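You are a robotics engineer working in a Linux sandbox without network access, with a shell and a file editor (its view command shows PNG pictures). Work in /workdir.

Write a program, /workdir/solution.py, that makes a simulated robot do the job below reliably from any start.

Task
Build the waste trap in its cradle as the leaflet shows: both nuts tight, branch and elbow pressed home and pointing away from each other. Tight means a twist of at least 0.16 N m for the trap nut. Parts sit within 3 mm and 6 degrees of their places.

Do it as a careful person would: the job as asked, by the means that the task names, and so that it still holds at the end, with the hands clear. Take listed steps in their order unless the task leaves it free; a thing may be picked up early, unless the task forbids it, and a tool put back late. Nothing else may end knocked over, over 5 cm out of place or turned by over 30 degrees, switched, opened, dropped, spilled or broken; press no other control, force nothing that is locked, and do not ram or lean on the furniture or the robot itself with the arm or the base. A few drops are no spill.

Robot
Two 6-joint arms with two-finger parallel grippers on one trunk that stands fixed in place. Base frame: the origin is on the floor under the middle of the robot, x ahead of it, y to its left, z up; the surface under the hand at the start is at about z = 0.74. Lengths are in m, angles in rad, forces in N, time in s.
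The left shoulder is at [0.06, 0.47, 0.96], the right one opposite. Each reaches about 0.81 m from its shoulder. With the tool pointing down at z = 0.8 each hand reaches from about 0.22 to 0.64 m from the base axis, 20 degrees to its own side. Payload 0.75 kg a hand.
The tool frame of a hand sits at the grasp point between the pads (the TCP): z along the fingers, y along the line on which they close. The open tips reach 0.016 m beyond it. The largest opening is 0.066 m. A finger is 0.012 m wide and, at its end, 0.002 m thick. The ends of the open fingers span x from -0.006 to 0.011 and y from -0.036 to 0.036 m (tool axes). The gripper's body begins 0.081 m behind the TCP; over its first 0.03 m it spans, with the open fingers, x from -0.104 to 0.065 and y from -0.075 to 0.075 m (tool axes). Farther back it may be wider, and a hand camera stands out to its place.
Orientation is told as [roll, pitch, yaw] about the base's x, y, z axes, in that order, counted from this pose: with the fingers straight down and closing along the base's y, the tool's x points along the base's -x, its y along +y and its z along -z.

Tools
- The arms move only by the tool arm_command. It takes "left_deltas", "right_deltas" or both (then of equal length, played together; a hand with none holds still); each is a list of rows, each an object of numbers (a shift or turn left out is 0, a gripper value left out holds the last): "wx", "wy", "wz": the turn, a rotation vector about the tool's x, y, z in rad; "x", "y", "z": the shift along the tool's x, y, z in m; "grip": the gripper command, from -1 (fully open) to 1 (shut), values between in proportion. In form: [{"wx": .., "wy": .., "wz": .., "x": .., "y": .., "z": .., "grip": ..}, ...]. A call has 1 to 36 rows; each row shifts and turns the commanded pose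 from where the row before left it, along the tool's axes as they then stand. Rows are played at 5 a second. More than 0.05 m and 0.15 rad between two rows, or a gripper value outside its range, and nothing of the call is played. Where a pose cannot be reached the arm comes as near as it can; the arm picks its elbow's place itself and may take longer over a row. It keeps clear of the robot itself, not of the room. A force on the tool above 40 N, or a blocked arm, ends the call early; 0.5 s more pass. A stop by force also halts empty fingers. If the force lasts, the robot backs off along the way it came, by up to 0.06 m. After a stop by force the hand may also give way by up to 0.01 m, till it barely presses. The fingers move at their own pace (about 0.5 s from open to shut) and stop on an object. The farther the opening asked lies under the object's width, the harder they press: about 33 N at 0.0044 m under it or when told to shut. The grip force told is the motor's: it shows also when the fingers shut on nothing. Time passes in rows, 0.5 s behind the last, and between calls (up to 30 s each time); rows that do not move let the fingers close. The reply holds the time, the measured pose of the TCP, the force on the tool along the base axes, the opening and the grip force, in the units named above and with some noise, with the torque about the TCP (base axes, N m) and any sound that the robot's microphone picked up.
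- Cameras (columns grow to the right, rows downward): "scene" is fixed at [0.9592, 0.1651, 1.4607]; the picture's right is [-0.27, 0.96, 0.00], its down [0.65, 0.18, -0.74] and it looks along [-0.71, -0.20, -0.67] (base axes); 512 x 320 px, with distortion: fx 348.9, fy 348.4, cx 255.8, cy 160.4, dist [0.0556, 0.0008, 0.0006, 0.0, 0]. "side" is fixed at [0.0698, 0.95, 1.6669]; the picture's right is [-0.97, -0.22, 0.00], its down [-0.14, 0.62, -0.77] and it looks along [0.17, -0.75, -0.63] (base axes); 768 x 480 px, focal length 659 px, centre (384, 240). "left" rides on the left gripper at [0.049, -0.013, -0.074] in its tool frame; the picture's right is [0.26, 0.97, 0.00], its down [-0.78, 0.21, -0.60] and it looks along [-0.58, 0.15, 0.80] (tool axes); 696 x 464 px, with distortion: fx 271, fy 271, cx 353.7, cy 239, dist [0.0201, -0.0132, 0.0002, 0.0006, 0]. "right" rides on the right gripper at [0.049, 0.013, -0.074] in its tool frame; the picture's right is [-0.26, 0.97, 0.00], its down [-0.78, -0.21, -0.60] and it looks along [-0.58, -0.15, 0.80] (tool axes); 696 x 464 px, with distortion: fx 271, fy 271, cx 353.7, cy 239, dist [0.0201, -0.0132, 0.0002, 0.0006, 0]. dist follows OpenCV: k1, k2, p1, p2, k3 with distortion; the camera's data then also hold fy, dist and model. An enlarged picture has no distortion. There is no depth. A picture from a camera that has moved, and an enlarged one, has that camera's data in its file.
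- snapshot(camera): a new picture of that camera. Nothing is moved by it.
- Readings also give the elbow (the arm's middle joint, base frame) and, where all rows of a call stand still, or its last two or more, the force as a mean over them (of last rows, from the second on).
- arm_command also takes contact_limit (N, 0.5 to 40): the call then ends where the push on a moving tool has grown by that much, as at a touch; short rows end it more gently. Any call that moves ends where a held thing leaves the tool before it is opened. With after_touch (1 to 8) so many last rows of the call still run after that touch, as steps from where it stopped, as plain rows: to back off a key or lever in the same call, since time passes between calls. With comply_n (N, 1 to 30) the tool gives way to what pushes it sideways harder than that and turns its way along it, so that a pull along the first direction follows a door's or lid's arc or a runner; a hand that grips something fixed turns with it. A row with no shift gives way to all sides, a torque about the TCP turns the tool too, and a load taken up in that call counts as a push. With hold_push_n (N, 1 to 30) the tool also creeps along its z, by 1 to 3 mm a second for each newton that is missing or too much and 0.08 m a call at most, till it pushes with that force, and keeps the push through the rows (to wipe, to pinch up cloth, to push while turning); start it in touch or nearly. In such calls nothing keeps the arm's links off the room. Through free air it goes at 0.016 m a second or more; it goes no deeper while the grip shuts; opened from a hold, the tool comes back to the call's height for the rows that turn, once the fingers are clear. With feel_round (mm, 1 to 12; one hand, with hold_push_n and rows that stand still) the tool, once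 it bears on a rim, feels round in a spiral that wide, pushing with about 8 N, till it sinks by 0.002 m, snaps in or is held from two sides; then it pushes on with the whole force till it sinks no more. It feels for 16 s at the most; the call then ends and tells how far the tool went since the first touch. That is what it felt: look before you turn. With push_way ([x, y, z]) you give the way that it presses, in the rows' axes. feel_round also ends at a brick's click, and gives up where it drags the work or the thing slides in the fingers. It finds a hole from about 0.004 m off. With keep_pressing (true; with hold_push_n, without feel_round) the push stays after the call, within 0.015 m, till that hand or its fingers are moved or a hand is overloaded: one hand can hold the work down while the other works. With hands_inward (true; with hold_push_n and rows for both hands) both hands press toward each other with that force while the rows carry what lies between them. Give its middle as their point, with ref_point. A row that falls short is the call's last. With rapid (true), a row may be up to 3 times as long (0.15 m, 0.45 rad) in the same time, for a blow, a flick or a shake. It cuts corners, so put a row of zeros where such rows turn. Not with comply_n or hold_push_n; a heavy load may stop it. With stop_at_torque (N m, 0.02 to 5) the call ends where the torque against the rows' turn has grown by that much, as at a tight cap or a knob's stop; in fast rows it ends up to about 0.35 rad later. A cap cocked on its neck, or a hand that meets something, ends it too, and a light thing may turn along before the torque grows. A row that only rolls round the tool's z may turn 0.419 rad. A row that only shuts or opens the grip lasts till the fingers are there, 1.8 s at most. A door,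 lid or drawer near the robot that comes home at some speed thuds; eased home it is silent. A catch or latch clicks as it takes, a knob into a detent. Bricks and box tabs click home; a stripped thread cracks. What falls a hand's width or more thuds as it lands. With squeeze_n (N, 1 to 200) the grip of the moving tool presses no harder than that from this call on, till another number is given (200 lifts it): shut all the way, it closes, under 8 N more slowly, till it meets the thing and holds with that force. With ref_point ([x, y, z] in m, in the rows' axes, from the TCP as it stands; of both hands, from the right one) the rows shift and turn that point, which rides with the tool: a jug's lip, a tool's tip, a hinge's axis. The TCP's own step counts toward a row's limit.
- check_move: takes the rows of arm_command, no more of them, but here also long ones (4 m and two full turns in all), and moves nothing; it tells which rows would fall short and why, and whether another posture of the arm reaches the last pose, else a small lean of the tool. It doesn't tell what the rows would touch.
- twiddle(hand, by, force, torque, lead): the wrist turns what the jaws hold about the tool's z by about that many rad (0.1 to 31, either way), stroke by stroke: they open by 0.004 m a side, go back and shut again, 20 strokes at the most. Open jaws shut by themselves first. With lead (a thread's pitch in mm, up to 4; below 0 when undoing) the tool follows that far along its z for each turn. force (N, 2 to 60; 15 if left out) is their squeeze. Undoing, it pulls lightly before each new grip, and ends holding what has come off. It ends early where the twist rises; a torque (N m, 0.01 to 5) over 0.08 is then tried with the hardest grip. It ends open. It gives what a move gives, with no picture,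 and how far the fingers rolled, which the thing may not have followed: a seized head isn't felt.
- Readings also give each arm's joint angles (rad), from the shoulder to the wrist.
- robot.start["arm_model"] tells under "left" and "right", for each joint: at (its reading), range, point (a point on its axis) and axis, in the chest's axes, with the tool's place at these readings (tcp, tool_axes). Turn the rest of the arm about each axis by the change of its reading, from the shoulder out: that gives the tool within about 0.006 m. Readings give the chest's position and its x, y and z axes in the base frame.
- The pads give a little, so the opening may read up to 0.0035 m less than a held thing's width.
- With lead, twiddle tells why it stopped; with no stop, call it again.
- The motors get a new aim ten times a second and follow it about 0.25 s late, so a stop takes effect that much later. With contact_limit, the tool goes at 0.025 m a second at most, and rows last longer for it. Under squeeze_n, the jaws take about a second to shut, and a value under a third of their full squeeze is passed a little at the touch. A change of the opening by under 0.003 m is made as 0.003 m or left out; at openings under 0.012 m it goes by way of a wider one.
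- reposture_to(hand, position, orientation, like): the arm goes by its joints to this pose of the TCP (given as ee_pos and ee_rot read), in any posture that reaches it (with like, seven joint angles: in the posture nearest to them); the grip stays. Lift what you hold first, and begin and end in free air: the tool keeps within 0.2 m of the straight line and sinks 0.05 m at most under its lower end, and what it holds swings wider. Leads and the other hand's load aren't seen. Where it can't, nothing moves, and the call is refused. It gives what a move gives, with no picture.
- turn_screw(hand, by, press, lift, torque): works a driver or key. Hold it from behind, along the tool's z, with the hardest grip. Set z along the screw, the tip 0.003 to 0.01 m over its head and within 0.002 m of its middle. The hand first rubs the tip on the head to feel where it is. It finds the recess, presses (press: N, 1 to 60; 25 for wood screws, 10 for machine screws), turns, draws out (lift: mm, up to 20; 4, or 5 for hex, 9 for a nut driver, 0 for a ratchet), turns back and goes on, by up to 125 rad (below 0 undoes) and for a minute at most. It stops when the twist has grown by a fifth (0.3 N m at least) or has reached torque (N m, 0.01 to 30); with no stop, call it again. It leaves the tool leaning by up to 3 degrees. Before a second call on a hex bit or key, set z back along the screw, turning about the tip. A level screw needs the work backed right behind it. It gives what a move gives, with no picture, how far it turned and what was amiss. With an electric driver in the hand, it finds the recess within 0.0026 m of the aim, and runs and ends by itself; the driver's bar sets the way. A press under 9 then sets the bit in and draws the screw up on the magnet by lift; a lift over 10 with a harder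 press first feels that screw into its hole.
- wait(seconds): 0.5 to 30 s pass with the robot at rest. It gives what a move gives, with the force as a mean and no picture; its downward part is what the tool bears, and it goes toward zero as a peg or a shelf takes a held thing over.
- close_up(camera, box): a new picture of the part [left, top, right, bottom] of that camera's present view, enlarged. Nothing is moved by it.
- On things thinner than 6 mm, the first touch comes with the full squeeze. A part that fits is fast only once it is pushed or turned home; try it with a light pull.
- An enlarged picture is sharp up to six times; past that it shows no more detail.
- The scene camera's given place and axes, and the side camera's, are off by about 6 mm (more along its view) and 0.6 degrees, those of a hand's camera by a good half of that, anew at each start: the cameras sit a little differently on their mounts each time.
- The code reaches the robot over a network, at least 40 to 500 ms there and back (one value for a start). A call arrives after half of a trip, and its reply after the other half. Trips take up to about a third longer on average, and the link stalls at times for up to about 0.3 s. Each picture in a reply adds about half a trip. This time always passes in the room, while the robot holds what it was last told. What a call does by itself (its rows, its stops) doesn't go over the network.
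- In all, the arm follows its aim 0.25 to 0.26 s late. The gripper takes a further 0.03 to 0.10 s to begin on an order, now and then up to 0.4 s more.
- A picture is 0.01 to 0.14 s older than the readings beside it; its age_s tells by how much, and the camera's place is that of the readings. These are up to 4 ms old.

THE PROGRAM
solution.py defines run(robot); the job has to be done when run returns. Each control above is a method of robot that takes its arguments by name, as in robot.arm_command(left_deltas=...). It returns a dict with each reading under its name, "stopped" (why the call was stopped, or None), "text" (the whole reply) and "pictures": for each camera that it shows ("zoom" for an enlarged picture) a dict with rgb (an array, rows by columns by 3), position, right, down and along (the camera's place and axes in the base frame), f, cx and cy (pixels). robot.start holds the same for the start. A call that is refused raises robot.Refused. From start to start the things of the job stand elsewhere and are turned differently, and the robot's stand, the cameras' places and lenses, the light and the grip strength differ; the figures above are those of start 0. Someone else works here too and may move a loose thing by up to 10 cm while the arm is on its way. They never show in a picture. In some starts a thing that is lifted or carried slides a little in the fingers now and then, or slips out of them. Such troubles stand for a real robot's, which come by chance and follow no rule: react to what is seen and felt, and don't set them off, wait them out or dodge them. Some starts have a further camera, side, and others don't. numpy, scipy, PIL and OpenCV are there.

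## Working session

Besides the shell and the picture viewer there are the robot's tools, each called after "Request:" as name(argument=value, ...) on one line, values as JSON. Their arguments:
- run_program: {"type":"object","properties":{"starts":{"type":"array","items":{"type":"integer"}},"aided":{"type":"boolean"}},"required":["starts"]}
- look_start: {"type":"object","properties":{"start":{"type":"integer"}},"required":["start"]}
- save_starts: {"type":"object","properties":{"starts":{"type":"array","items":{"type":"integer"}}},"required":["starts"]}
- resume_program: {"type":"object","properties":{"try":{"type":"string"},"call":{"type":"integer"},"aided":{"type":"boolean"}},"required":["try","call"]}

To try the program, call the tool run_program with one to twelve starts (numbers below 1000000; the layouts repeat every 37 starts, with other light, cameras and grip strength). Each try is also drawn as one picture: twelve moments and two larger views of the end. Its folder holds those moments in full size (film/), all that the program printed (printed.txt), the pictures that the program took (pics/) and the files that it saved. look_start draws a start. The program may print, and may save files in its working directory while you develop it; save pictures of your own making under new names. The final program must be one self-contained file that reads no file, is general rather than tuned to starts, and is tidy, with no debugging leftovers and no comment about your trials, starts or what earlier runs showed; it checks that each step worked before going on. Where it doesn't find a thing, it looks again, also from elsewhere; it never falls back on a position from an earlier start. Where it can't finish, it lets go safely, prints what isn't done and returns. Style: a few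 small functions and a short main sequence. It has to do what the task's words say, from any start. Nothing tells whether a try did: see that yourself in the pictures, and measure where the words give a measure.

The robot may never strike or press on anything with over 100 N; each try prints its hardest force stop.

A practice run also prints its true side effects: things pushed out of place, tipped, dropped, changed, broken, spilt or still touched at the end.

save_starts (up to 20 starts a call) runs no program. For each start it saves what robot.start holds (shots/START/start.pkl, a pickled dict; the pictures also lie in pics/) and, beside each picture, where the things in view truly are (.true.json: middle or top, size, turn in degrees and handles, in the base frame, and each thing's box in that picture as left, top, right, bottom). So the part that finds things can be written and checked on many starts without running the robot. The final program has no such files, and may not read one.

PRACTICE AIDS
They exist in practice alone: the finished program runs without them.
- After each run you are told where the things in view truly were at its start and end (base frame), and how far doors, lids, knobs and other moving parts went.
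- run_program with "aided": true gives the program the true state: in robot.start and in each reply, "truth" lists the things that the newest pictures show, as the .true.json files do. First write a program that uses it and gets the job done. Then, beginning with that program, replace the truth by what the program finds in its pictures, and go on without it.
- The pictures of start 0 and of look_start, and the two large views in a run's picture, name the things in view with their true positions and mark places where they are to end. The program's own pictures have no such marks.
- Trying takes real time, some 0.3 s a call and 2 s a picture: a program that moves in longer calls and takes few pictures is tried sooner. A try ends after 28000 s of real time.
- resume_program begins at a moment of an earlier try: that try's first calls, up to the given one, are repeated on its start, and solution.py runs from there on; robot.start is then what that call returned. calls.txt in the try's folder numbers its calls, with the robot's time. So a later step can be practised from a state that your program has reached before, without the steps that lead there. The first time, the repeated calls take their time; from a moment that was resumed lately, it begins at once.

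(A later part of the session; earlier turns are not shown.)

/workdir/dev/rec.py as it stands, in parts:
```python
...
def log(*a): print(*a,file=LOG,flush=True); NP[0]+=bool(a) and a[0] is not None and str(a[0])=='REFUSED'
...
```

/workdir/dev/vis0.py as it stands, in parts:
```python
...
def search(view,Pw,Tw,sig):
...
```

```bash
cd /workdir; grep -n "== state\|TROUBLE" runs/051_start196/log.txt; awk '/== state.*washer/{n++} n>=2' runs/051_start196/log.txt | cut -c1-230 | head -150
```

```text
80:== state 104 calibrated
129:== state 138 long
209:== state 189 short
264:== state 227 washer
343:== state 280 washer
423:TROUBLE nut the trap is not to be seen under it
449:TROUBLE nut the trap is no longer where it was
469:TROUBLE nut the trap is no longer where it was
489:TROUBLE nut the trap is no longer where it was
509:TROUBLE nut the trap is no longer where it was
== state 280 washer
plan nut right cost 25.9 pitch 45 lean 45 [ 0.  0. 15.] 1
plan nut left cost 0.9 pitch 15 lean 15 [ 0.  0. 15.] 1
relook nut True 0.82 [-18.8   -2.31  -2.07] [340.41 388.07 774.46]
   # 285 relook
plan nut left cost 1.2 pitch 15 lean 15 [ 0.  0. 15.] 1
plan nut left cost 1.2 pitch 15 lean 15 [ 0.  0. 15.] 1
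relook nut True 0.79 [ 0.95 -3.39 -1.98] [341.35 384.68 772.48]
   # 288 relook
relook nut True 0.82 [ 0.03  0.24 -0.54] [341.38 384.93 771.94]
   # 290 relook
relook nut True 0.85 [-0.3   0.21 -1.02] [341.09 385.14 770.92]
   # 292 relook
  miss [-1.76  1.54 -1.29]
shut t 559.2 tcp [343.89 384.99 781.28] lead [ 0. -0. -1.  3.  3. -5.] F [-2.0, -0.9, 6.8] M [0.05, 0.02, 0.08] gap 0.0545 32.1 
DRAW IN [-0.53 -6.82  0.  ] 12 [33.82 33.97 34.13 34.28 34.44 34.6  34.75 34.91 35.06 35.22 35.37 35.53]
  load 0.83 gap 0.0545 [-0.23 -2.15  0.01] [-1.38  0.78]
   # 295 sight
FREE 4.14420401257451
carry 0 0.14595355228663268 1 lean 15 yaw 15
FOLLOW 0.74 [-1.89 -1.8   0.2 ] [ 0.09 -0.52  0.  ]
   # 299 follow
  load 0.84 gap 0.0545 [-0.09 -0.01  0.05] [0.08 0.02]
  base 0.73 [-2.21 -2.14  0.73] [-0.29  0.02]
   # 300 sight
lower [ 2.42  1.56 24.55] [ -1. -22.  10.   1. -11.  -5.] tip 0.0
  load 0.84 gap 0.0545 [ 0.14 -0.04 -0.07] [0.05 0.1 ]
  base 0.79 [-2.93 -1.64 -0.08] [-0.57  0.14]
   # 302 sight
lower [2.02 0.29 5.88] [-5. -4.  1.  1. -2. -2.] tip 0.0
  load 0.82 gap 0.0545 [-0.04 -0.03  0.1 ] [-0.03 -0.23]
  base 0.85 [-2.98 -1.63 -0.24] [-0.68  0.21]
   # 304 sight
lower [-1.13 -1.06  3.45] [ -2. -19.   4.   2.  -6.  -2.] tip 0.0
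  load 0.83 gap 0.0545 [ 0.05  0.01 -0.1 ] [0.1  0.11]
  base 0.89 [-3.22 -1.19 -0.16] [-0.69  0.29]
   # 306 sight
lower [-0.66 -1.66  1.2 ] [  2. -19.  -0.   1.  -0.   3.] tip 0.0
  load 0.82 gap 0.0545 [-0.05 -0.01  0.1 ] [-0.06 -0.13]
  base 0.89 [-3.34 -1.92 -0.31] [-0.73  0.26]
   # 308 sight
lower [ 0.19 -0.39  0.94] [  2. -19.  -8.   4.  10.   5.] tip 0.0
  load 0.84 gap 0.0545 [ 0.02  0.01 -0.05] [-0.23  0.4 ]
  base 0.94 [-2.79 -1.2  -0.07] [-0.67  0.42]
   # 310 sight
lower [ 0.55 -0.99 -1.53] [  1. -19.   5.   0.  -7.  -2.] tip 0.3
  load 0.81 gap 0.0545 [ 0.01 -0.02  0.07] [-0.23  0.43]
  base 0.90 [-2.87 -1.36 -0.12] [-0.66  0.47]
   # 312 sight
lower [ 0.34 -0.49 -4.22] [  1. -19.   5.   3.  -3.  -3.] tip 0.3
down t 586.2 tcp [401.47 146.12 884.87] lead [-1. -1. -5.  4.  6. -6.] F [3.0, -3.0, 4.0] M [0.31, 0.19, 0.04] gap 0.0545 31.7 
clear [ 0.08 -0.77 -2.64]
FOLLOW 0.52 [ 6.65 -2.99 -5.79] [-0.28 -0.14  0.86]
   # 318 follow
SEAT nut 0.73 [-9.46  4.73] short 9.8 [0.3  0.44] yaw 18.3 share 0.62
   # 319 seat
plan nut right cost 25.5 pitch 45 lean 45 [ 0.  0. 15.] 1
plan nut left cost 1.0 pitch 15 lean 15 [ 0.  0. 15.] 1
relook nut True 0.76 [-0.81 -0.03  0.93] [398.54 147.87 876.42]
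   # 322 relook
plan nut left cost 1.1 pitch 15 lean 15 [ 0.  0. 15.] 1
plan nut left cost 1.1 pitch 15 lean 15 [ 0.  0. 15.] 1
relook nut True 0.74 [-0.62 -0.54 -0.14] [397.92 147.33 876.28]
   # 325 relook
relook nut True 0.79 [ 1.63 -0.84 -0.9 ] [399.54 146.49 875.38]
   # 327 relook
relook nut True 0.76 [ 0.3   0.07 -0.27] [399.84 146.56 875.11]
   # 329 relook
  miss [ 0.41 -1.28 -0.71]
shut t 621.1 tcp [400.54 146.77 884.04] lead [ 2. -4. -6.  0. -9. -1.] F [-7.2, 5.2, 4.4] M [0.16, 0.28, 0.09] gap 0.054 32.1 
DRAW IN [0. 0. 0.] 12 [-2.24 -2.24 -2.24 -2.24 -2.24 -2.24 -2.24 -2.24 -2.24 -2.24 -2.24 -2.24]
  load 0.73 gap 0.054 [-0.    0.81  1.08] [ 1.1  -0.33]
   # 332 sight
FREE 3.7768469113219316
carry 0 0.1985301858222805 1 lean 15 yaw -150
ROUTE 22.8 [[400.0, 148.0, 907.0], [400.0, 148.0, 1120.0], [380.0, 170.0, 1118.0], [409.0, 144.0, 967.0]]
FOLLOW 0.12 [-25.46  -9.92   6.1 ] [-0.07  0.1  -0.09]
   # 336 follow
FOLLOW 0.16 [-46.76 -12.45   6.46] [ 0.07 -0.   -5.64]
   # 337 follow
TROUBLE nut the trap is not to be seen under it
carry 0 1.113809055951798 1 lean 15 yaw 60
  load 0.29 gap 0.054 [ -8.25  -1.19 -13.32] [ 13.35 -11.79]
   # 342 sight
put down t 647.9 tcp [340.29 -55.45 790.79] lead [ -2.  12.   1.   1. -17.  -9.] F [-3.6, 6.0, 14.0] M [0.59, 0.29, 0.08] gap 0.0535 30.0 
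10.952776974539002
clear [-1.5   0.45 -5.06]
clear [-1.35  0.66 -6.71]
FOLLOW 0.13 [0.07 0.73 3.1 ] [ 0.23 -0.07  0.  ]
   # 352 follow
FOLLOW 0.15 [-1.76  1.76  4.39] [-0.02  0.11  0.03]
   # 353 follow
SEAT nut 0.18 [8.43 0.47] short 22.7 [ 0.68 -4.71] yaw -0.0 share 0.40
   # 354 seat
FOLLOW 0.13 [ 46.68 -41.52  -9.42] [-0.17  0.07  0.07]
   # 357 follow
FOLLOW 0.13 [ 4.28 -1.45 -4.2 ] [-0.07  0.18 -0.1 ]
   # 358 follow
SEAT nut 0.24 [4.01 4.87] short 57.9 [-10.01  -6.61] yaw 2.1 share 0.59
   # 359 seat
FOLLOW 0.20 [-25.88  -3.74   0.16] [-0.31 -0.09 -0.25]
   # 362 follow
FOLLOW 0.23 [-23.57  34.95  -0.9 ] [-0.04  0.    5.62]
   # 363 follow
SEAT nut 0.17 [-2.64 11.73] short 71.7 [-11.34  -5.05] yaw -0.5 share 0.98
   # 364 seat
TROUBLE nut the trap is no longer where it was
clear [-0.87  0.92  3.  ]
FOLLOW 0.13 [-0.29  1.56  2.58] [ 0.22  0.08 -0.07]
   # 370 follow
FOLLOW 0.16 [-19.23  35.3   -8.2 ] [-0.17  0.3  -5.81]
   # 371 follow
SEAT nut 0.15 [-2.68 -3.95] short 62.3 [-0.81 15.64] yaw -3.7 share 0.78
   # 372 seat
FOLLOW 0.13 [ 46.59 -41.3  -10.23] [-0.03 -0.01  0.01]
   # 375 follow
FOLLOW 0.12 [ 1.71 -0.55 -0.99] [ 0.12  0.09 -0.14]
   # 376 follow
SEAT nut 0.27 [9.42 2.9 ] short 50.1 [-7.84 -0.97] yaw 0.2 share 0.39
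   # 377 seat
FOLLOW 0.20 [-25.04   2.01   2.17] [-0.11 -0.16 -0.38]
   # 380 follow
FOLLOW 0.23 [-17.19   1.43  -6.74] [-0.32  0.27  5.83]
   # 381 follow
SEAT nut 0.26 [-2.86 -8.94] short 12.6 [-0.88 -5.32] yaw 6.9 share 0.31
   # 382 seat
TROUBLE nut the trap is no longer where it was
clear [-1.43  1.41  2.42]
FOLLOW 0.13 [0.84 1.82 2.39] [ 0.23 -0.06  0.05]
   # 388 follow
FOLLOW 0.17 [-19.84  36.43  -6.28] [ 0.03  0.5  -2.98]
   # 389 follow
SEAT nut 0.17 [-1.14 -4.61] short 61.7 [-2.04 15.69] yaw -0.1 share 0.72
   # 390 seat
FOLLOW 0.12 [ 46.95 -41.48 -10.23] [-0.09  0.02 -0.01]
   # 393 follow
FOLLOW 0.12 [ 1.88 -0.69 -1.4 ] [ 0.03  0.11 -0.08]
   # 394 follow
SEAT nut 0.20 [2.74 5.08] short 58.4 [-10.88  -7.92] yaw -0.8 share 0.63
   # 395 seat
FOLLOW 0.19 [-25.45   2.34   1.45] [-0.29 -0.22 -0.36]
   # 398 follow
FOLLOW 0.23 [-25.83   3.83   2.85] [-0.28 -0.19  0.01]
   # 399 follow
SEAT nut 0.20 [-3.25 -3.84] short 16.1 [-0.55  1.05] yaw 3.8 share 0.42
   # 400 seat
TROUBLE nut the trap is no longer where it was
clear [-1.5   1.49  3.09]
FOLLOW 0.13 [0.83 0.95 3.24] [0.22 0.02 0.02]
   # 406 follow
```

View /workdir/runs/051_start196/film.png

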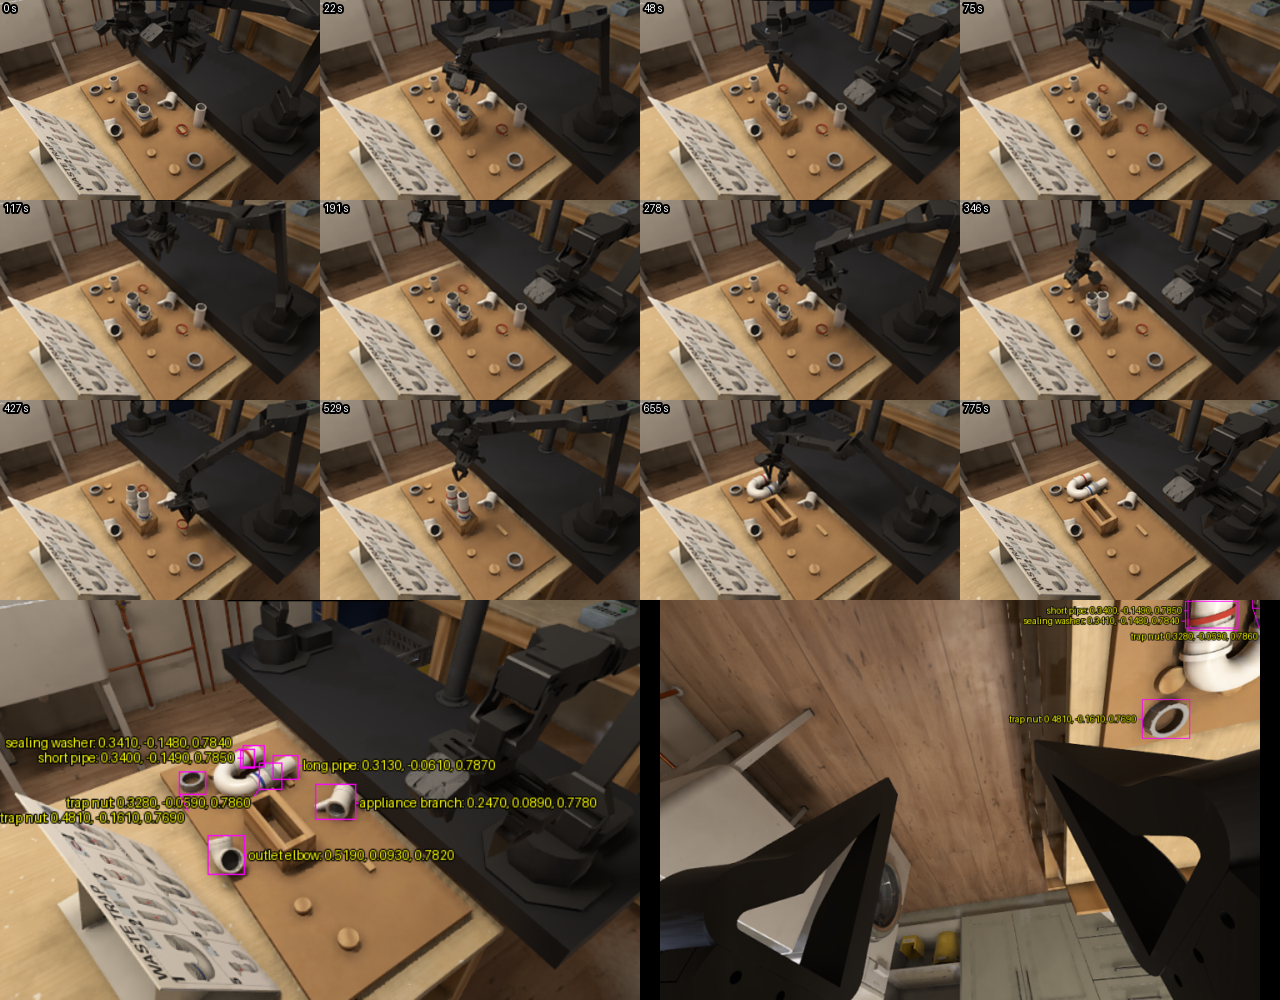

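View /workdir/runs/051_start196/v318_follow.jpg

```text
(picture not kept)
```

```bash
cd /workdir; cat > /tmp/f.py <<'E'
import glob,re,numpy as np
rows=[]
for f in sorted(glob.glob('runs/046*/log.txt')+glob.glob('runs/05[01]*/log.txt')):
    L=open(f).read().split('\n')
    for i,l in enumerate(L):
        if l.startswith('FOLLOW'):
            x=[float(v) for v in re.findall(r'-?\d+\.\d*',l)]
            rows.append((f.split('/')[1],L[i+1].split()[1],'carry' if any(k.startswith('carry') for k in L[max(0,i-4):i]) else 'seat',x))
print(len(rows))
s=np.array([r[3][0] for r in rows]); print(np.histogram(s,np.arange(0,1.01,.05)))
for r in rows:
    x=r[3]
    if r[0] in('046_start143','051_start196') and x[0]<.35: continue
    if x[0]<.6 or np.hypot(x[1],x[2])>4 or abs(x[3])>4 or abs(x[6])>1.5: print(r)
E
python3 /tmp/f.py
```

```text
827
(array([  0,   0,  14,   7,   6,   2,   1,   0,   4,   0,   5,  12,  28,
       140, 164, 227, 179,  35,   3,   0]), array([0.  , 0.05, 0.1 , 0.15, 0.2 , 0.25, 0.3 , 0.35, 0.4 , 0.45, 0.5 ,
       0.55, 0.6 , 0.65, 0.7 , 0.75, 0.8 , 0.85, 0.9 , 0.95, 1.  ]))
('046_start127', '198', 'carry', [0.69, -0.09, 2.75, 5.32, -0.05, 0.12, -0.0])
('046_start133', '155', 'carry', [0.67, -0.71, 2.58, 4.12, -0.18, 0.11, 0.56])
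('046_start133', '445', 'carry', [0.57, -4.19, 5.14, 4.87, -0.41, -0.06, -0.0])
('046_start136', '276', 'carry', [0.87, -0.23, -1.01, 4.45, -0.2, -0.07, 0.07])
('046_start138', '623', 'carry', [0.63, 4.03, -0.26, 1.42, 0.32, -0.2, -0.45])
('046_start138', '645', 'seat', [0.74, -3.91, 1.09, 0.14, -0.36, -0.05, 0.02])
('046_start143', '629', 'seat', [0.73, -1.22, 4.85, -2.09, 0.14, 0.07, 0.53])
('046_start143', '646', 'seat', [0.76, 1.66, -4.54, -0.03, 0.13, -0.03, -0.34])
('046_start143', '713', 'seat', [0.57, -48.75, -9.69, 1.0, -0.4, 0.36, -1.31])
('046_start143', '717', 'seat', [0.64, 0.76, 0.07, 0.71, -0.06, -0.09, -2.14])
('046_start143', '918', 'seat', [0.7, -1.98, -1.08, 0.46, 0.09, -0.11, -2.71])
('046_start143', '922', 'seat', [0.72, -0.8, -0.01, 0.98, -0.02, -0.05, -2.72])
('046_start143', '1120', 'seat', [0.7, -1.53, -2.01, 0.06, -0.03, -0.26, -2.69])
('046_start143', '1124', 'seat', [0.73, -0.89, -0.63, 0.26, -0.12, 0.03, -2.7])
('046_start143', '1323', 'seat', [0.69, -2.28, -2.03, 0.25, 0.11, 0.03, -2.65])
('046_start143', '1327', 'seat', [0.73, -0.9, -0.21, 0.3, -0.09, -0.02, -2.68])
('046_start145', '568', 'carry', [0.91, 0.4, 5.17, 0.97, 0.04, 0.08, -0.0])
('046_start145', '583', 'seat', [0.76, -2.43, -3.52, -0.07, -0.23, 0.46, -0.39])
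('050_start149', '143', 'carry', [0.65, 2.39, -1.68, 5.6, -0.09, -0.33, -0.25])
('050_start152', '656', 'carry', [0.56, 0.69, -5.65, -3.09, -0.02, -0.01, -0.0])
('050_start152', '691', 'seat', [0.68, -1.62, 4.26, 2.26, -0.06, 0.12, -0.4])
('050_start155', '564', 'carry', [0.4, 0.87, -6.38, -2.97, -0.08, 0.02, -0.11])
('050_start155', '565', 'carry', [0.4, 1.23, -6.22, -2.84, -0.02, 0.13, -0.31])
('050_start160', '655', 'carry', [0.4, -0.05, -2.73, -2.49, -0.17, 0.18, -0.38])
('050_start160', '656', 'carry', [0.54, 0.06, -2.63, -4.6, -0.28, 0.2, -0.5])
('050_start180', '638', 'carry', [0.84, 4.41, -0.01, 0.93, -0.03, -0.04, 0.01])
('050_start180', '659', 'seat', [0.69, -5.98, 0.53, 1.18, -0.04, -0.33, -0.24])
('051_start187', '632', 'seat', [0.62, -0.35, -1.03, -7.23, -0.02, -0.16, 0.22])
('051_start190', '755', 'carry', [0.44, 0.52, 0.37, -1.88, 0.02, -0.08, 0.04])
('051_start190', '756', 'carry', [0.34, 0.61, 0.45, 0.02, -0.01, -0.02, 0.0])
('051_start190', '800', 'carry', [0.53, -0.83, -4.62, -2.53, 0.01, 0.07, -0.06])
('051_start190', '818', 'seat', [0.75, -0.12, 5.35, 0.12, -0.34, -0.03, -0.22])
('051_start193', '146', 'carry', [0.65, 1.17, 2.33, 5.89, 0.08, -0.09, -0.04])
('051_start196', '157', 'carry', [0.66, 0.25, 1.97, 6.16, 0.43, -0.29, 0.3])
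('051_start196', '158', 'carry', [0.58, -4.53, 2.56, 5.4, 0.32, -0.28, -5.68])
('051_start196', '188', 'seat', [0.59, 1.99, -1.37, -1.33, 0.1, -0.65, 0.67])
('051_start196', '210', 'carry', [0.79, -0.13, -4.35, 0.93, -0.34, -0.33, -0.0])
('051_start196', '226', 'seat', [0.52, 0.15, 1.54, 0.11, -0.28, -0.3, 0.73])
('051_start196', '255', 'carry', [0.81, 9.67, 2.19, 1.48, -0.0, 0.34, 0.0])
('051_start196', '279', 'seat', [0.56, -6.15, -0.51, -0.42, -0.21, -0.71, 1.31])
('051_start196', '318', 'seat', [0.52, 6.65, -2.99, -5.79, -0.28, -0.14, 0.86])
('051_start199', '563', 'carry', [0.58, -0.1, -4.93, -2.93, -0.08, 0.16, -0.28])
('051_start199', '585', 'seat', [0.68, -1.08, 4.12, 0.29, -0.32, -0.35, -0.2])
('051_start204', '191', 'carry', [0.53, 0.35, 5.92, 2.08, 0.22, -0.13, 0.16])
('051_start204', '274', 'seat', [0.78, 1.62, -5.95, 0.71, -0.1, -0.21, 0.41])
('051_start206', '581', 'seat', [0.59, -0.27, -0.28, -0.21, -0.02, -0.11, 0.36])
```

```bash
cd /workdir; awk '/== state.*branch/{n++} n>=1' runs/051_start202/log.txt | grep -v "^   #\|relook\|miss\|  load\|  base\|^lower" | cut -c1-200 | head -150
```

```text
== state 566 branch
plan elbow right cost 3.9 pitch -90 lean 44 [ 0.  0. 12.] 1
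plan elbow right cost 3.9 pitch -90 lean 44 [ 0.  0. 12.] 1
plan elbow right cost 3.9 pitch -90 lean 44 [ 0.  0. 12.] 1
shut t 879.8 tcp [310.51 114.44 796.09] lead [  0.  -6. -13.  -4.   5.   2.] F [-3.4, -12.1, 5.1] M [0.14, 0.05, 0.12] gap 0.046 32.2 
DRAW IN [0. 0. 0.] 12 [15.04 15.04 15.04 15.04 15.04 15.04 15.04 15.04 15.04 15.04 15.04 15.04]
FREE 9.274774202789684
carry 0 0.035337778734536196 1 lean 90 yaw -90
ROUTE 0.6 [[309.0, 110.0, 813.0], [309.0, 110.0, 863.0], [309.0, 110.0, 1070.0], [398.0, 3.0, 1070.0], [398.0, 3.0, 939.0]]
REFUSED it found no way there; nothing moved [ 1.3  -0.77  0.63 -0.49  1.09  0.71] [ 0.64 -0.89  1.26  1.67  1.21  1.09]
FOLLOW 0.69 [-1.01 -0.02  0.7 ] [-0.13 -0.47  0.06]
down t 902.2 tcp [397.54   3.72 902.13] lead [  2.  -5. -11.  10.  11.  -7.] F [-12.0, -8.8, 6.2] M [-0.26, -0.07, -0.36] gap 0.046 33.2 
clear [-2.77  1.32 -1.31]
FOLLOW 0.67 [0.32 0.08 0.6 ] [ 0.01 -0.22  0.12]
SEAT elbow 0.76 [0.64 0.88] short 1.2 [-0.09  0.01] yaw -2.4 share 1.00
swing elbow right 0 of 0 pitch 15 -3.3 [ 3.  0. 33.]
shut t 939.2 tcp [396.63   1.49 925.83] lead [  4. -24.  -8.   5.   1.   0.] F [-8.1, -11.6, 0.5] M [0.2, -0.34, -0.16] gap 0.0437 33.1 
press 8 t 942.2 tcp [398.47   2.65 924.05] lead [  6. -23. -18.   0.  22.  13.] F [9.5, 8.7, 13.1] M [-0.6, 0.36, 0.17] gap 0.0437 33.0 
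press 14 t 945.2 tcp [398.24   3.34 923.67] lead [  6. -14. -38.  -6.  45.  17.] F [7.3, 6.7, 19.5] M [-0.67, 0.48, 0.14] gap 0.0437 32.9 
press 18 t 948.2 tcp [399.39   3.63 924.4 ] lead [  7.  -9. -46.  -7.  58.  27.] F [1.6, -3.0, 21.7] M [-0.54, 0.43, 0.27] gap 0.0437 31.8  heard: snap
clear [-1.13 -0.23 -2.11]
FOLLOW 0.70 [-0.41  0.59  0.98] [-0.02 -0.25  0.26]
SEAT elbow 0.74 [0.15 1.6 ] short 0.0 [-0.   -0.05] yaw 5.1 share 1.00
FOLLOW 0.70 [0.58 0.3  1.37] [-0.03 -0.34  0.19]
SEAT elbow 0.72 [1.09 0.78] short 0.1 [-0.14  0.01] yaw 5.1 share 1.00
swing elbow right -5 of -5 pitch 45 -2.8 [ 0.  0. 12.]
shut t 1010.7 tcp [397.45   7.39 902.07] lead [  2.  -4. -17.  10.   1.  -7.] F [-10.8, -10.9, 1.7] M [0.11, -0.21, -0.29] gap 0.0468 32.9 
twisted -3.5 t 1011.7 tcp [394.8    6.79 902.54] lead [  2. -44.   8.  10. -14.  26.] F [14.4, 15.1, -4.1] M [-0.06, 0.32, 0.81] gap 0.0468 32.7 
clear [-3.04 -0.81 -0.38]
FOLLOW 0.70 [-0.18  0.31  0.41] [ 0.   -0.18 -0.59]
SEAT elbow 0.73 [-0.64  0.18] short -0.4 [-0.05 -0.03] yaw 4.1 share 1.00
swing elbow right -4 of -4 pitch 15 -2.6 [ 3.  0. 33.]
shut t 1052.2 tcp [395.28   5.29 923.37] lead [ -1. -21. -11.   6.   3.  -0.] F [1.0, 2.2, -0.5] M [-0.18, -0.04, -0.02] gap 0.0425 33.2 
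twisted -1.2 t 1053.2 tcp [394.66   5.04 922.29] lead [ -2. -52.   5.  -1. -12.  51.] F [17.8, 21.8, 3.2] M [-0.3, 0.55, 0.87] gap 0.0425 32.8 
clear [-0.21 -0.79 -1.03]
FOLLOW 0.69 [ 0.27 -1.01  0.75] [-0.06 -0.3  -0.55]
SEAT elbow 0.73 [0.13 0.09] short -0.1 [-0.25  0.12] yaw 4.2 share 1.00
swing elbow right -4 of -4 pitch 45 -2.2 [ 0.  0. 12.]
shut t 1088.8 tcp [396.38   6.71 902.65] lead [ 3. -6. -9. 13. -5. -5.] F [-11.6, -11.5, 1.3] M [0.07, -0.15, -0.23] gap 0.0468 32.6 
twisted -3.0 t 1089.8 tcp [393.9    7.97 902.69] lead [ -1. -47.  -0.   6.  -9.  22.] F [13.9, 12.9, -4.8] M [-0.26, 0.28, 0.82] gap 0.0468 33.0 
clear [-0.98 -0.3   3.7 ]
FOLLOW 0.69 [-0.    0.09  0.9 ] [-0.   -0.26 -0.53]
SEAT elbow 0.72 [-1.12  1.13] short -0.5 [-0.04 -0.16] yaw 4.1 share 1.00
swing elbow right -4 of -4 pitch 15 -1.9 [ 3.  0. 33.]
shut t 1126.2 tcp [392.33   7.82 924.04] lead [ -2. -25.  -5.   1.   3.  -0.] F [-1.6, -2.2, 0.4] M [0.37, 0.03, -0.03] gap 0.0425 31.7 
twisted -2.5 t 1127.2 tcp [392.32   8.32 924.09] lead [  3. -49.   0.  -1.  -2.  31.] F [19.4, 22.7, 1.0] M [-0.42, 0.61, 0.63] gap 0.0425 32.8 
clear [-1.76  1.25 -0.79]
FOLLOW 0.70 [-0.04 -0.23  0.56] [-0.04 -0.14 -0.17]
SEAT elbow 0.73 [0.15 0.68] short -0.4 [ 0.1 -0. ] yaw 4.6 share 1.00
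swing elbow right -5 of -5 pitch 45 -1.6 [ 0.  0. 12.]
shut t 1162.4 tcp [395.56   7.92 901.03] lead [  1.  -5. -15.   8.   1.   3.] F [-12.7, -14.4, 1.4] M [0.14, -0.09, -0.13] gap 0.0468 33.3 
twisted -3.5 t 1163.4 tcp [394.35   8.03 900.09] lead [  3. -50.  -3.   1.  -5.  32.] F [16.5, 14.4, -4.2] M [-0.21, 0.27, 0.86] gap 0.0468 33.0 
clear [-1.57 -0.24  4.39]
FOLLOW 0.70 [ 0.29 -0.31  0.86] [ 0.09 -0.21 -0.62]
SEAT elbow 0.72 [-0.51  0.24] short -0.2 [0.   0.01] yaw 4.0 share 1.00
swing elbow right -4 of -4 pitch 15 -1.4 [ 3.  0. 33.]
shut t 1196.2 tcp [395.36   7.4  923.25] lead [ 2. -4. -3.  5. -2. -2.] F [9.0, 9.6, 11.2] M [-0.54, 0.45, 0.1] gap 0.0425 32.9 
twisted -2.2 t 1197.2 tcp [394.16   7.89 922.91] lead [ -1. -50.  -1.  -2.  -6.  37.] F [15.2, 19.0, -0.6] M [-0.24, 0.35, 0.63] gap 0.0425 33.0 
clear [-0.5   0.58 -0.72]
FOLLOW 0.70 [-0.43 -0.07  0.64] [-0.02 -0.23 -0.48]
SEAT elbow 0.73 [-0.61  0.63] short -0.5 [-0.1   0.17] yaw 4.3 share 1.00
swing elbow left -4 of -4 pitch 15 -1.0 [35.  0. 46.]
shut t 1239.0 tcp [398.06 -30.93 933.18] lead [ -1. -11.   1.   2.   4.  -0.] F [2.4, -1.6, 5.8] M [-0.2, -0.09, 0.03] gap 0.0456 32.7 
twisted -1.7 t 1240.0 tcp [397.22 -30.44 933.51] lead [  1. -13.  -6.  -3.   3.  44.] F [-14.6, 17.6, -5.7] M [-0.36, -0.27, 0.73] gap 0.0452 32.5 
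clear [ 0.33  1.03 -3.2 ]
FOLLOW 0.70 [-0.35 -0.47  0.12] [-0.06 -0.3  -0.29]
SEAT elbow 0.74 [-0.35 -0.72] short -1.2 [-0.09  0.21] yaw 4.5 share 1.00
swing elbow right -5 of -5 pitch 45 -1.0 [ 0.  0. 12.]
shut t 1277.9 tcp [396.15   7.58 903.53] lead [  4.  -4. -13.   5.  -5.   3.] F [-12.2, -13.6, 1.9] M [0.09, -0.09, -0.15] gap 0.0468 32.8 
twisted -3.4 t 1278.9 tcp [394.21   8.61 902.81] lead [  1. -51.  -1.   2. -11.  27.] F [14.2, 12.5, -5.3] M [-0.06, 0.45, 0.75] gap 0.0468 32.9 
clear [-0.3  -0.02  3.68]
FOLLOW 0.70 [-0.26  0.07 -0.07] [ 0.   -0.14 -0.52]
SEAT elbow 0.72 [-0.48  0.86] short -1.4 [ 0.21 -0.19] yaw 4.1 share 1.00
swing elbow right -4 of -4 pitch 15 -0.8 [ 3.  0. 33.]
shut t 1317.5 tcp [395.31   8.08 924.37] lead [ -2. -26.  -7.   4.   3.   3.] F [3.3, 5.3, 0.9] M [-0.02, -0.22, 0.04] gap 0.0425 33.1 
twisted -1.2 t 1318.7 tcp [394.34   8.92 923.84] lead [  1. -53.   5.  -2. -14.  54.] F [17.0, 19.6, 2.7] M [-0.41, 0.56, 0.86] gap 0.0425 32.7 
clear [-0.57  0.69  0.23]
FOLLOW 0.70 [ 0.56 -1.08  0.78] [-0.02 -0.19 -0.43]
SEAT elbow 0.73 [ 0.33 -0.1 ] short -0.2 [-0.05  0.03] yaw 4.2 share 1.00
swing elbow right -4 of -4 pitch 45 -0.4 [ 0.  0. 12.]
shut t 1354.7 tcp [397.47   6.42 903.2 ] lead [ 4. -6. -8. 11. -6. -8.] F [-13.1, -12.6, -0.2] M [0.08, -0.09, -0.16] gap 0.0468 33.1 
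twisted -2.7 t 1355.7 tcp [394.54   8.06 903.05] lead [  0. -51.   2.   6. -19.  27.] F [14.1, 13.6, -4.5] M [-0.2, 0.34, 0.87] gap 0.0468 33.1 
clear [-1.33 -0.66  5.72]
FOLLOW 0.70 [-0.88  0.65  0.69] [ 0.03 -0.17 -0.37]
SEAT elbow 0.71 [-1.57  1.61] short -0.5 [-0.03 -0.13] yaw 4.4 share 1.00
swing elbow left -4 of -4 pitch 15 -0.5 [35.  0. 46.]
shut t 1391.4 tcp [398.13 -28.27 935.75] lead [ 0. -6. -1. -5. -5. -2.] F [-17.2, 24.0, 1.0] M [-0.29, -0.18, 0.06] gap 0.0468 32.8 
twisted -1.5 t 1392.4 tcp [397.66 -27.95 936.13] lead [ 1. -8. -6. -7.  4. 50.] F [-11.7, 14.8, 0.4] M [-0.11, -0.14, 0.76] gap 0.0464 32.1 
clear [ 0.16  0.38 -2.82]
FOLLOW 0.68 [ 0.42 -0.83  0.27] [-0.04 -0.2  -0.16]
SEAT elbow 0.73 [ 0.4  -0.39] short -1.0 [0.01 0.09] yaw 4.6 share 1.00
swing elbow right -5 of -5 pitch 15 -0.3 [ 3.  0. 33.]
shut t 1426.4 tcp [395.92   7.46 923.26] lead [ 1. -2. -7.  4.  2. -2.] F [-4.6, -6.3, 3.5] M [-0.15, -0.14, -0.1] gap 0.0425 33.3 
twisted -1.8 t 1427.6 tcp [394.04   8.38 922.86] lead [ -0. -51.   2.  -2.  -7.  51.] F [8.6, 8.3, -0.8] M [-0.05, 0.36, 0.85] gap 0.0425 33.2 
clear [-0.92  0.33 -0.17]
FOLLOW 0.69 [-0.56  0.34  0.79] [-0.   -0.21 -0.5 ]
SEAT elbow 0.74 [-0.65  1.35] short -0.1 [-0.12  0.05] yaw 4.3 share 1.00
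swing elbow left -4 of -4 pitch 15 0.2 [35.  0. 46.]
shut t 1462.5 tcp [399.34 -30.52 933.13] lead [ -0. -19.  13.  -4.  -5.  -1.] F [15.9, -21.0, 13.4] M [0.29, 0.17, -0.06] gap 0.0456 32.6 
twisted -2.0 t 1463.5 tcp [397.22 -29.94 933.61] lead [  1. -14. -15.  -3.   6.  42.] F [-20.0, 24.3, -8.2] M [-0.34, -0.31, 0.66] gap 0.0456 32.1 
clear [-0.48  1.13 -3.  ]
FOLLOW 0.69 [-0.21 -0.25  0.36] [-0.04 -0.23 -0.34]
SEAT elbow 0.73 [-0.43 -0.02] short -1.0 [-0.03  0.21] yaw 4.4 share 1.00
swing elbow right -4 of -4 pitch 45 0.2 [ 0.  0. 12.]
shut t 1507.3 tcp [396.71   6.4  901.62] lead [  3.  -3. -16.   6.  -0.  -7.] F [-12.3, -13.6, 1.1] M [0.08, -0.16, -0.24] gap 0.0468 33.0 
twisted -3.1 t 1508.3 tcp [394.1    7.34 902.22] lead [  0. -47.  -3.   4.  -7.  30.] F [15.3, 14.4, -4.6] M [-0.18, 0.25, 0.82] gap 0.0468 33.2 
clear [-1.47  0.66  4.78]
clear [-2.84  1.    5.28]
```

```bash
cd /workdir; cat > /tmp/g.py <<'E'
import glob,re,numpy as np
for f in sorted(glob.glob('runs/04[456]*/log.txt')+glob.glob('runs/05[01]*/log.txt')):
    L=[l for l in open(f).read().split('\n') if l.startswith(('SEAT elbow','SEAT branch','press','swing elbow','poke','twisted'))]
    out=''
    for name in('branch','elbow'):
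        for i,l in enumerate(L):
            if l.startswith('press 8'):
                b=[k for k in L[:i] if k.startswith('SEAT')]; a=[k for k in L[i:] if k.startswith('SEAT')]
                if b and a and name in b[-1]:
                    y=lambda k:float(re.search(r'yaw (\S+)',k).group(1)); s=lambda k:float(re.search(r'short (\S+)',k).group(1))
                    p=[k for k in L[i:i+6] if k.startswith('press')]; j=i
                    while j+1<len(L) and L[j+1].startswith('press'): j+=1
                    out+=f" | {name} {y(b[-1]):5.1f}>{y(a[0]):5.1f} s {s(b[-1]):4.1f}>{s(a[0]):4.1f} {L[j].split()[1]:>2}{'*' if 'snap' in L[j] else ' '}"+(' '+re.sub(r'swing elbow | 0 of 0','',L[i-1]) if name=='elbow' else '')
    print(f.split('/')[1].replace('_start',':').ljust(8),out)
E
python3 /tmp/g.py
```

```text
044:39    | branch   1.3>  1.6 s -0.3>-1.1 18* | elbow  -0.4> -0.3 s  0.2>-2.9 18* right pitch 37 -2.9 [ 0.  0. 12.]
044:40    | branch   0.7>  0.2 s -1.1>-1.4 18* | elbow   0.3>  1.8 s -1.5>-1.5 22* right pitch 22 -3.1 [ 0.  0. 12.]
044:42    | branch  -0.4>  0.2 s  0.3>-1.1 18* | elbow  -0.1> -2.1 s 10.8>-2.7 22* right pitch 52 -2.6 [ 0.  0. 12.]
044:43    | branch   0.3> -0.4 s -0.5>-0.9 18* | elbow  -0.0>  0.5 s -0.5>-1.2 18* right pitch -0 -3.5 [ 3.  0. 33.]
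044:45    | branch  -0.2>  0.3 s -0.7>-1.6 18* | elbow  -1.3> -1.9 s -0.4>-1.7 22* right pitch 22 -3.2 [ 0.  0. 12.]
044:46    | branch  -1.9> -3.3 s  0.7>-0.1 18* | elbow  -0.2> -0.3 s -1.9>-1.4 18* right pitch 37 -2.9 [ 0.  0. 12.]
044:47   
044:48    | branch   0.1>  1.0 s  0.6> 1.2 18* | elbow  -0.9> -0.1 s -0.7>-0.5 18* left pitch -0 -3.4 [ 3.  0. 33.]
044:49    | branch  -0.3>  1.4 s  0.2>-1.2 18* | elbow  -0.9> -1.6 s -1.3>-3.5 18* right pitch 37 -2.3 [ 0.  0. 12.]
044:57    | branch  -2.0> -2.2 s  0.3>-0.7 18* | elbow   1.1> -9.9 s  1.2> 1.9 30  right pitch 7 -3.4 [ 3.  0. 33.] | elbow  -0.4> -0.3 s -0.1>-0.0 14* right pitch -0 -2.5 [ 3.  0. 33.]
044:60    | branch   0.3> -0.1 s  1.5>-0.4 18* | elbow  -0.0>  0.9 s  0.7>-0.6 14* right pitch 30 -3.0 [ 0.  0. 12.]
044:67    | branch  -2.1> -3.0 s  0.9>-0.8 22* | elbow  -1.9> -3.5 s -0.2>-1.2 18* right pitch 22 -3.1 [ 0.  0. 12.]
045:100   | branch  -1.1> -2.2 s -0.2>-0.9 18* | elbow   0.3> -0.2 s  1.7>-1.1 18* right pitch 37 -2.9 [ 0.  0. 12.]
045:101  
045:87    | branch  -0.2>  1.2 s  1.2> 2.4 18* | elbow   1.3>  0.6 s  1.3> 0.0 18* right pitch 15 -3.3 [ 3.  0. 33.]
045:88    | branch   2.3>  1.1 s -0.4>-2.3 18* | elbow  -0.3> -1.9 s  0.5>-0.1 22* right pitch 45 -2.7 [ 0.  0. 12.]
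045:90   
045:91    | branch  -1.0> -2.6 s -0.6>-1.7 18* | elbow  -1.3> -1.7 s -0.0> 0.8 18* right pitch 15 -3.2 [ 3.  0. 33.]
045:92   
045:93    | branch  -0.2> -0.6 s  0.3>-0.6 22* | elbow   0.0>  2.9 s  1.9>-1.0 26* right pitch 30 -3.0 [ 0.  0. 12.]
045:95    | branch  -0.6> -1.3 s  1.3>-0.8 18* | elbow   1.0>  0.6 s -0.3>-1.2 18* right pitch 15 -3.3 [ 3.  0. 33.]
045:96    | branch   0.4>  0.2 s -1.0>-0.8 18*
045:98    | branch   0.4>  1.3 s  0.7>-0.3 18* | elbow   1.5>  1.6 s  2.2>-0.3 18* right pitch 7 -3.4 [ 3.  0. 33.]
045:99   
046:121   | branch   0.6>  0.9 s  0.2> 0.2 18* | elbow   0.5>  0.2 s  2.0>-1.8 18* right pitch 37 -2.9 [ 0.  0. 12.]
046:127   | branch  -1.0> -1.1 s  0.4> 0.2 22* | elbow   1.7>  0.7 s  0.5>-0.3 14* right pitch 15 -3.1 [ 3.  0. 33.]
046:129   | branch  -0.8> -0.7 s  0.3>-0.3 18* | elbow  -0.6> -0.3 s  0.9> 0.2 18* left pitch -0 -3.5 [ 3.  0. 33.]
046:133   | branch  -0.9> -0.9 s  0.1>-1.4 18* | elbow   0.9> -0.6 s  1.4>-0.5 18* right pitch -0 -2.9 [ 3.  0. 33.]
046:136   | branch   0.4>  1.1 s -1.8> 1.2 18* | elbow   0.0> -0.8 s  2.2> 1.5 14* right pitch 52 -1.5 [ 0.  0. 12.]
046:138   | branch  -0.5>  0.3 s  0.3>-0.9 18* | elbow  -0.7> -1.9 s  0.2>-1.1 18* right pitch 37 -2.9 [ 0.  0. 12.]
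046:139   | branch   0.8>  0.7 s  1.5>-1.3 22* | elbow  -0.4> -0.2 s  0.6>-0.8 18* right pitch 15 -3.3 [ 3.  0. 33.]
046:140   | branch  -0.8> -1.5 s -0.2>-1.5 18* | elbow  -0.1> -0.1 s  0.1>-0.9 18* right pitch -0 -3.5 [ 3.  0. 33.]
046:142   | branch  -0.8> -1.5 s  0.3>-2.4 18* | elbow   0.8>  0.0 s -0.2>-2.9 18* right pitch 37 -2.9 [ 0.  0. 12.]
046:143   | branch  -0.4> -0.9 s -1.4>-0.9 18*
046:144   | branch  -0.2> -0.0 s -0.5>-2.3 18* | elbow  -0.8> -0.7 s  0.8>-0.6 18* right pitch 15 -3.3 [ 3.  0. 33.]
046:145   | branch  -0.9> -1.2 s  1.1> 0.4 18* | elbow  -1.6> -1.2 s -0.1>-1.1 18* left pitch -0 -3.5 [ 3.  0. 33.]
050:148   | branch  -0.2>  1.0 s -0.2>-1.5 18* | elbow  -0.9> -1.1 s  1.6>-0.1 18* right pitch 7 -3.4 [ 3.  0. 33.]
050:149   | branch  -0.4> -0.8 s  1.4>-0.3 18* | elbow   0.4>  0.0 s  1.7>-0.1 18* right pitch 37 -2.9 [ 0.  0. 12.]
050:151   | branch  -0.5> -0.4 s -1.5>-1.8 18* | elbow   1.2> -0.6 s -0.5>-0.3 18* right pitch 30 -2.4 [ 0.  0. 12.]
050:152   | branch  -0.3> -1.0 s -0.1> 0.2 22* | elbow   0.6>  0.5 s  0.9> 0.2 22* right pitch 15 -3.3 [ 3.  0. 33.]
050:155   | branch  -1.4> -1.7 s  1.0> 0.5 22* | elbow   0.4>  0.4 s  1.3>-0.9 18* right pitch -0 -3.5 [ 3.  0. 33.]
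050:160   | branch  -0.1>  1.0 s  1.6>-1.2 18* | elbow  -0.1> -0.7 s  0.6>-2.0 18* right pitch 37 -2.3 [ 0.  0. 12.]
050:163  
050:171   | branch   0.6>  1.0 s  2.3>-0.4 18* | elbow  -0.1> -0.4 s  1.0>-0.7 18* right pitch 22 -3.1 [ 0.  0. 12.]
050:178   | branch  -1.0> -2.2 s -0.5>-1.3 18* | elbow  -2.6> -3.3 s  0.4>-0.3 18* right pitch 15 -3.3 [ 3.  0. 33.]
050:180   | branch   0.4>  1.4 s  0.2>-0.6 18* | elbow   0.1> -0.5 s  0.8>-0.8 18* right pitch -0 -3.5 [ 3.  0. 33.]
050:183   | branch   0.4>  0.1 s  1.5>-0.3 18* | elbow  -1.8> -2.4 s  0.6>-0.2 22* right pitch 7 -3.4 [ 3.  0. 33.]
050:184   | branch  -0.3>  1.1 s -0.3>-0.0 22* | elbow   0.5>  0.4 s  0.5>-0.8 18* right pitch 22 -3.2 [ 0.  0. 12.]
051:187   | branch   1.0>  1.7 s  1.4> 0.2 18* | elbow   0.7>  0.3 s  0.4>-1.8 18* right pitch 30 -3.0 [ 0.  0. 12.]
051:190   | branch  -0.1>  0.2 s  0.7>-1.4 18* | elbow  -0.3> -0.8 s -1.1>-1.7 18* right pitch 37 -2.3 [ 0.  0. 12.]
051:191   | branch   1.0> -0.2 s -0.6> 0.7 22* | elbow   0.8>  0.7 s  0.8>-0.2 18* right pitch -0 -3.5 [ 3.  0. 33.]
051:193   | branch  -0.3> -0.1 s  0.2>-0.5 18* | elbow   0.5>  2.5 s  1.3>-0.1 22* right pitch 22 -3.2 [ 0.  0. 12.]
051:194   | branch  -0.2> -1.9 s  0.1>-0.4 18* | elbow  -2.4> -2.5 s  1.4>-1.2 18* right pitch 37 -2.9 [ 0.  0. 12.]
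051:196  
051:198   | branch  -0.5> -1.0 s  1.8>-0.2 18* | elbow  -0.1> -1.3 s  1.1>-1.0 18* right pitch 37 -2.9 [ 0.  0. 12.]
051:199   | branch  -2.6> -2.3 s -0.9>-1.2 18* | elbow  -2.0> -0.9 s  0.4>-0.4 18* right pitch 22 -3.1 [ 0.  0. 12.]
051:202   | branch  -1.2> -2.3 s  1.0>-1.1 18* | elbow  -2.4>  5.1 s  1.2> 0.0 18* right pitch 15 -3.3 [ 3.  0. 33.]
051:204   | branch  -0.1> -0.5 s -0.7>-0.1 18* | elbow  -0.5> -3.2 s  1.2>-0.2 22* right pitch 37 -2.9 [ 0.  0. 12.]
051:205   | branch  -0.3> -1.2 s  0.2>-0.9 18* | elbow  -0.2> -0.2 s  0.6>-0.5 22* right pitch 7 -3.4 [ 3.  0. 33.]
051:206   | branch   0.3>  0.1 s  0.6>-1.1 18* | elbow  -2.1> -2.5 s  0.2>-0.9 18* right pitch 37 -2.9 [ 0.  0. 12.]
```

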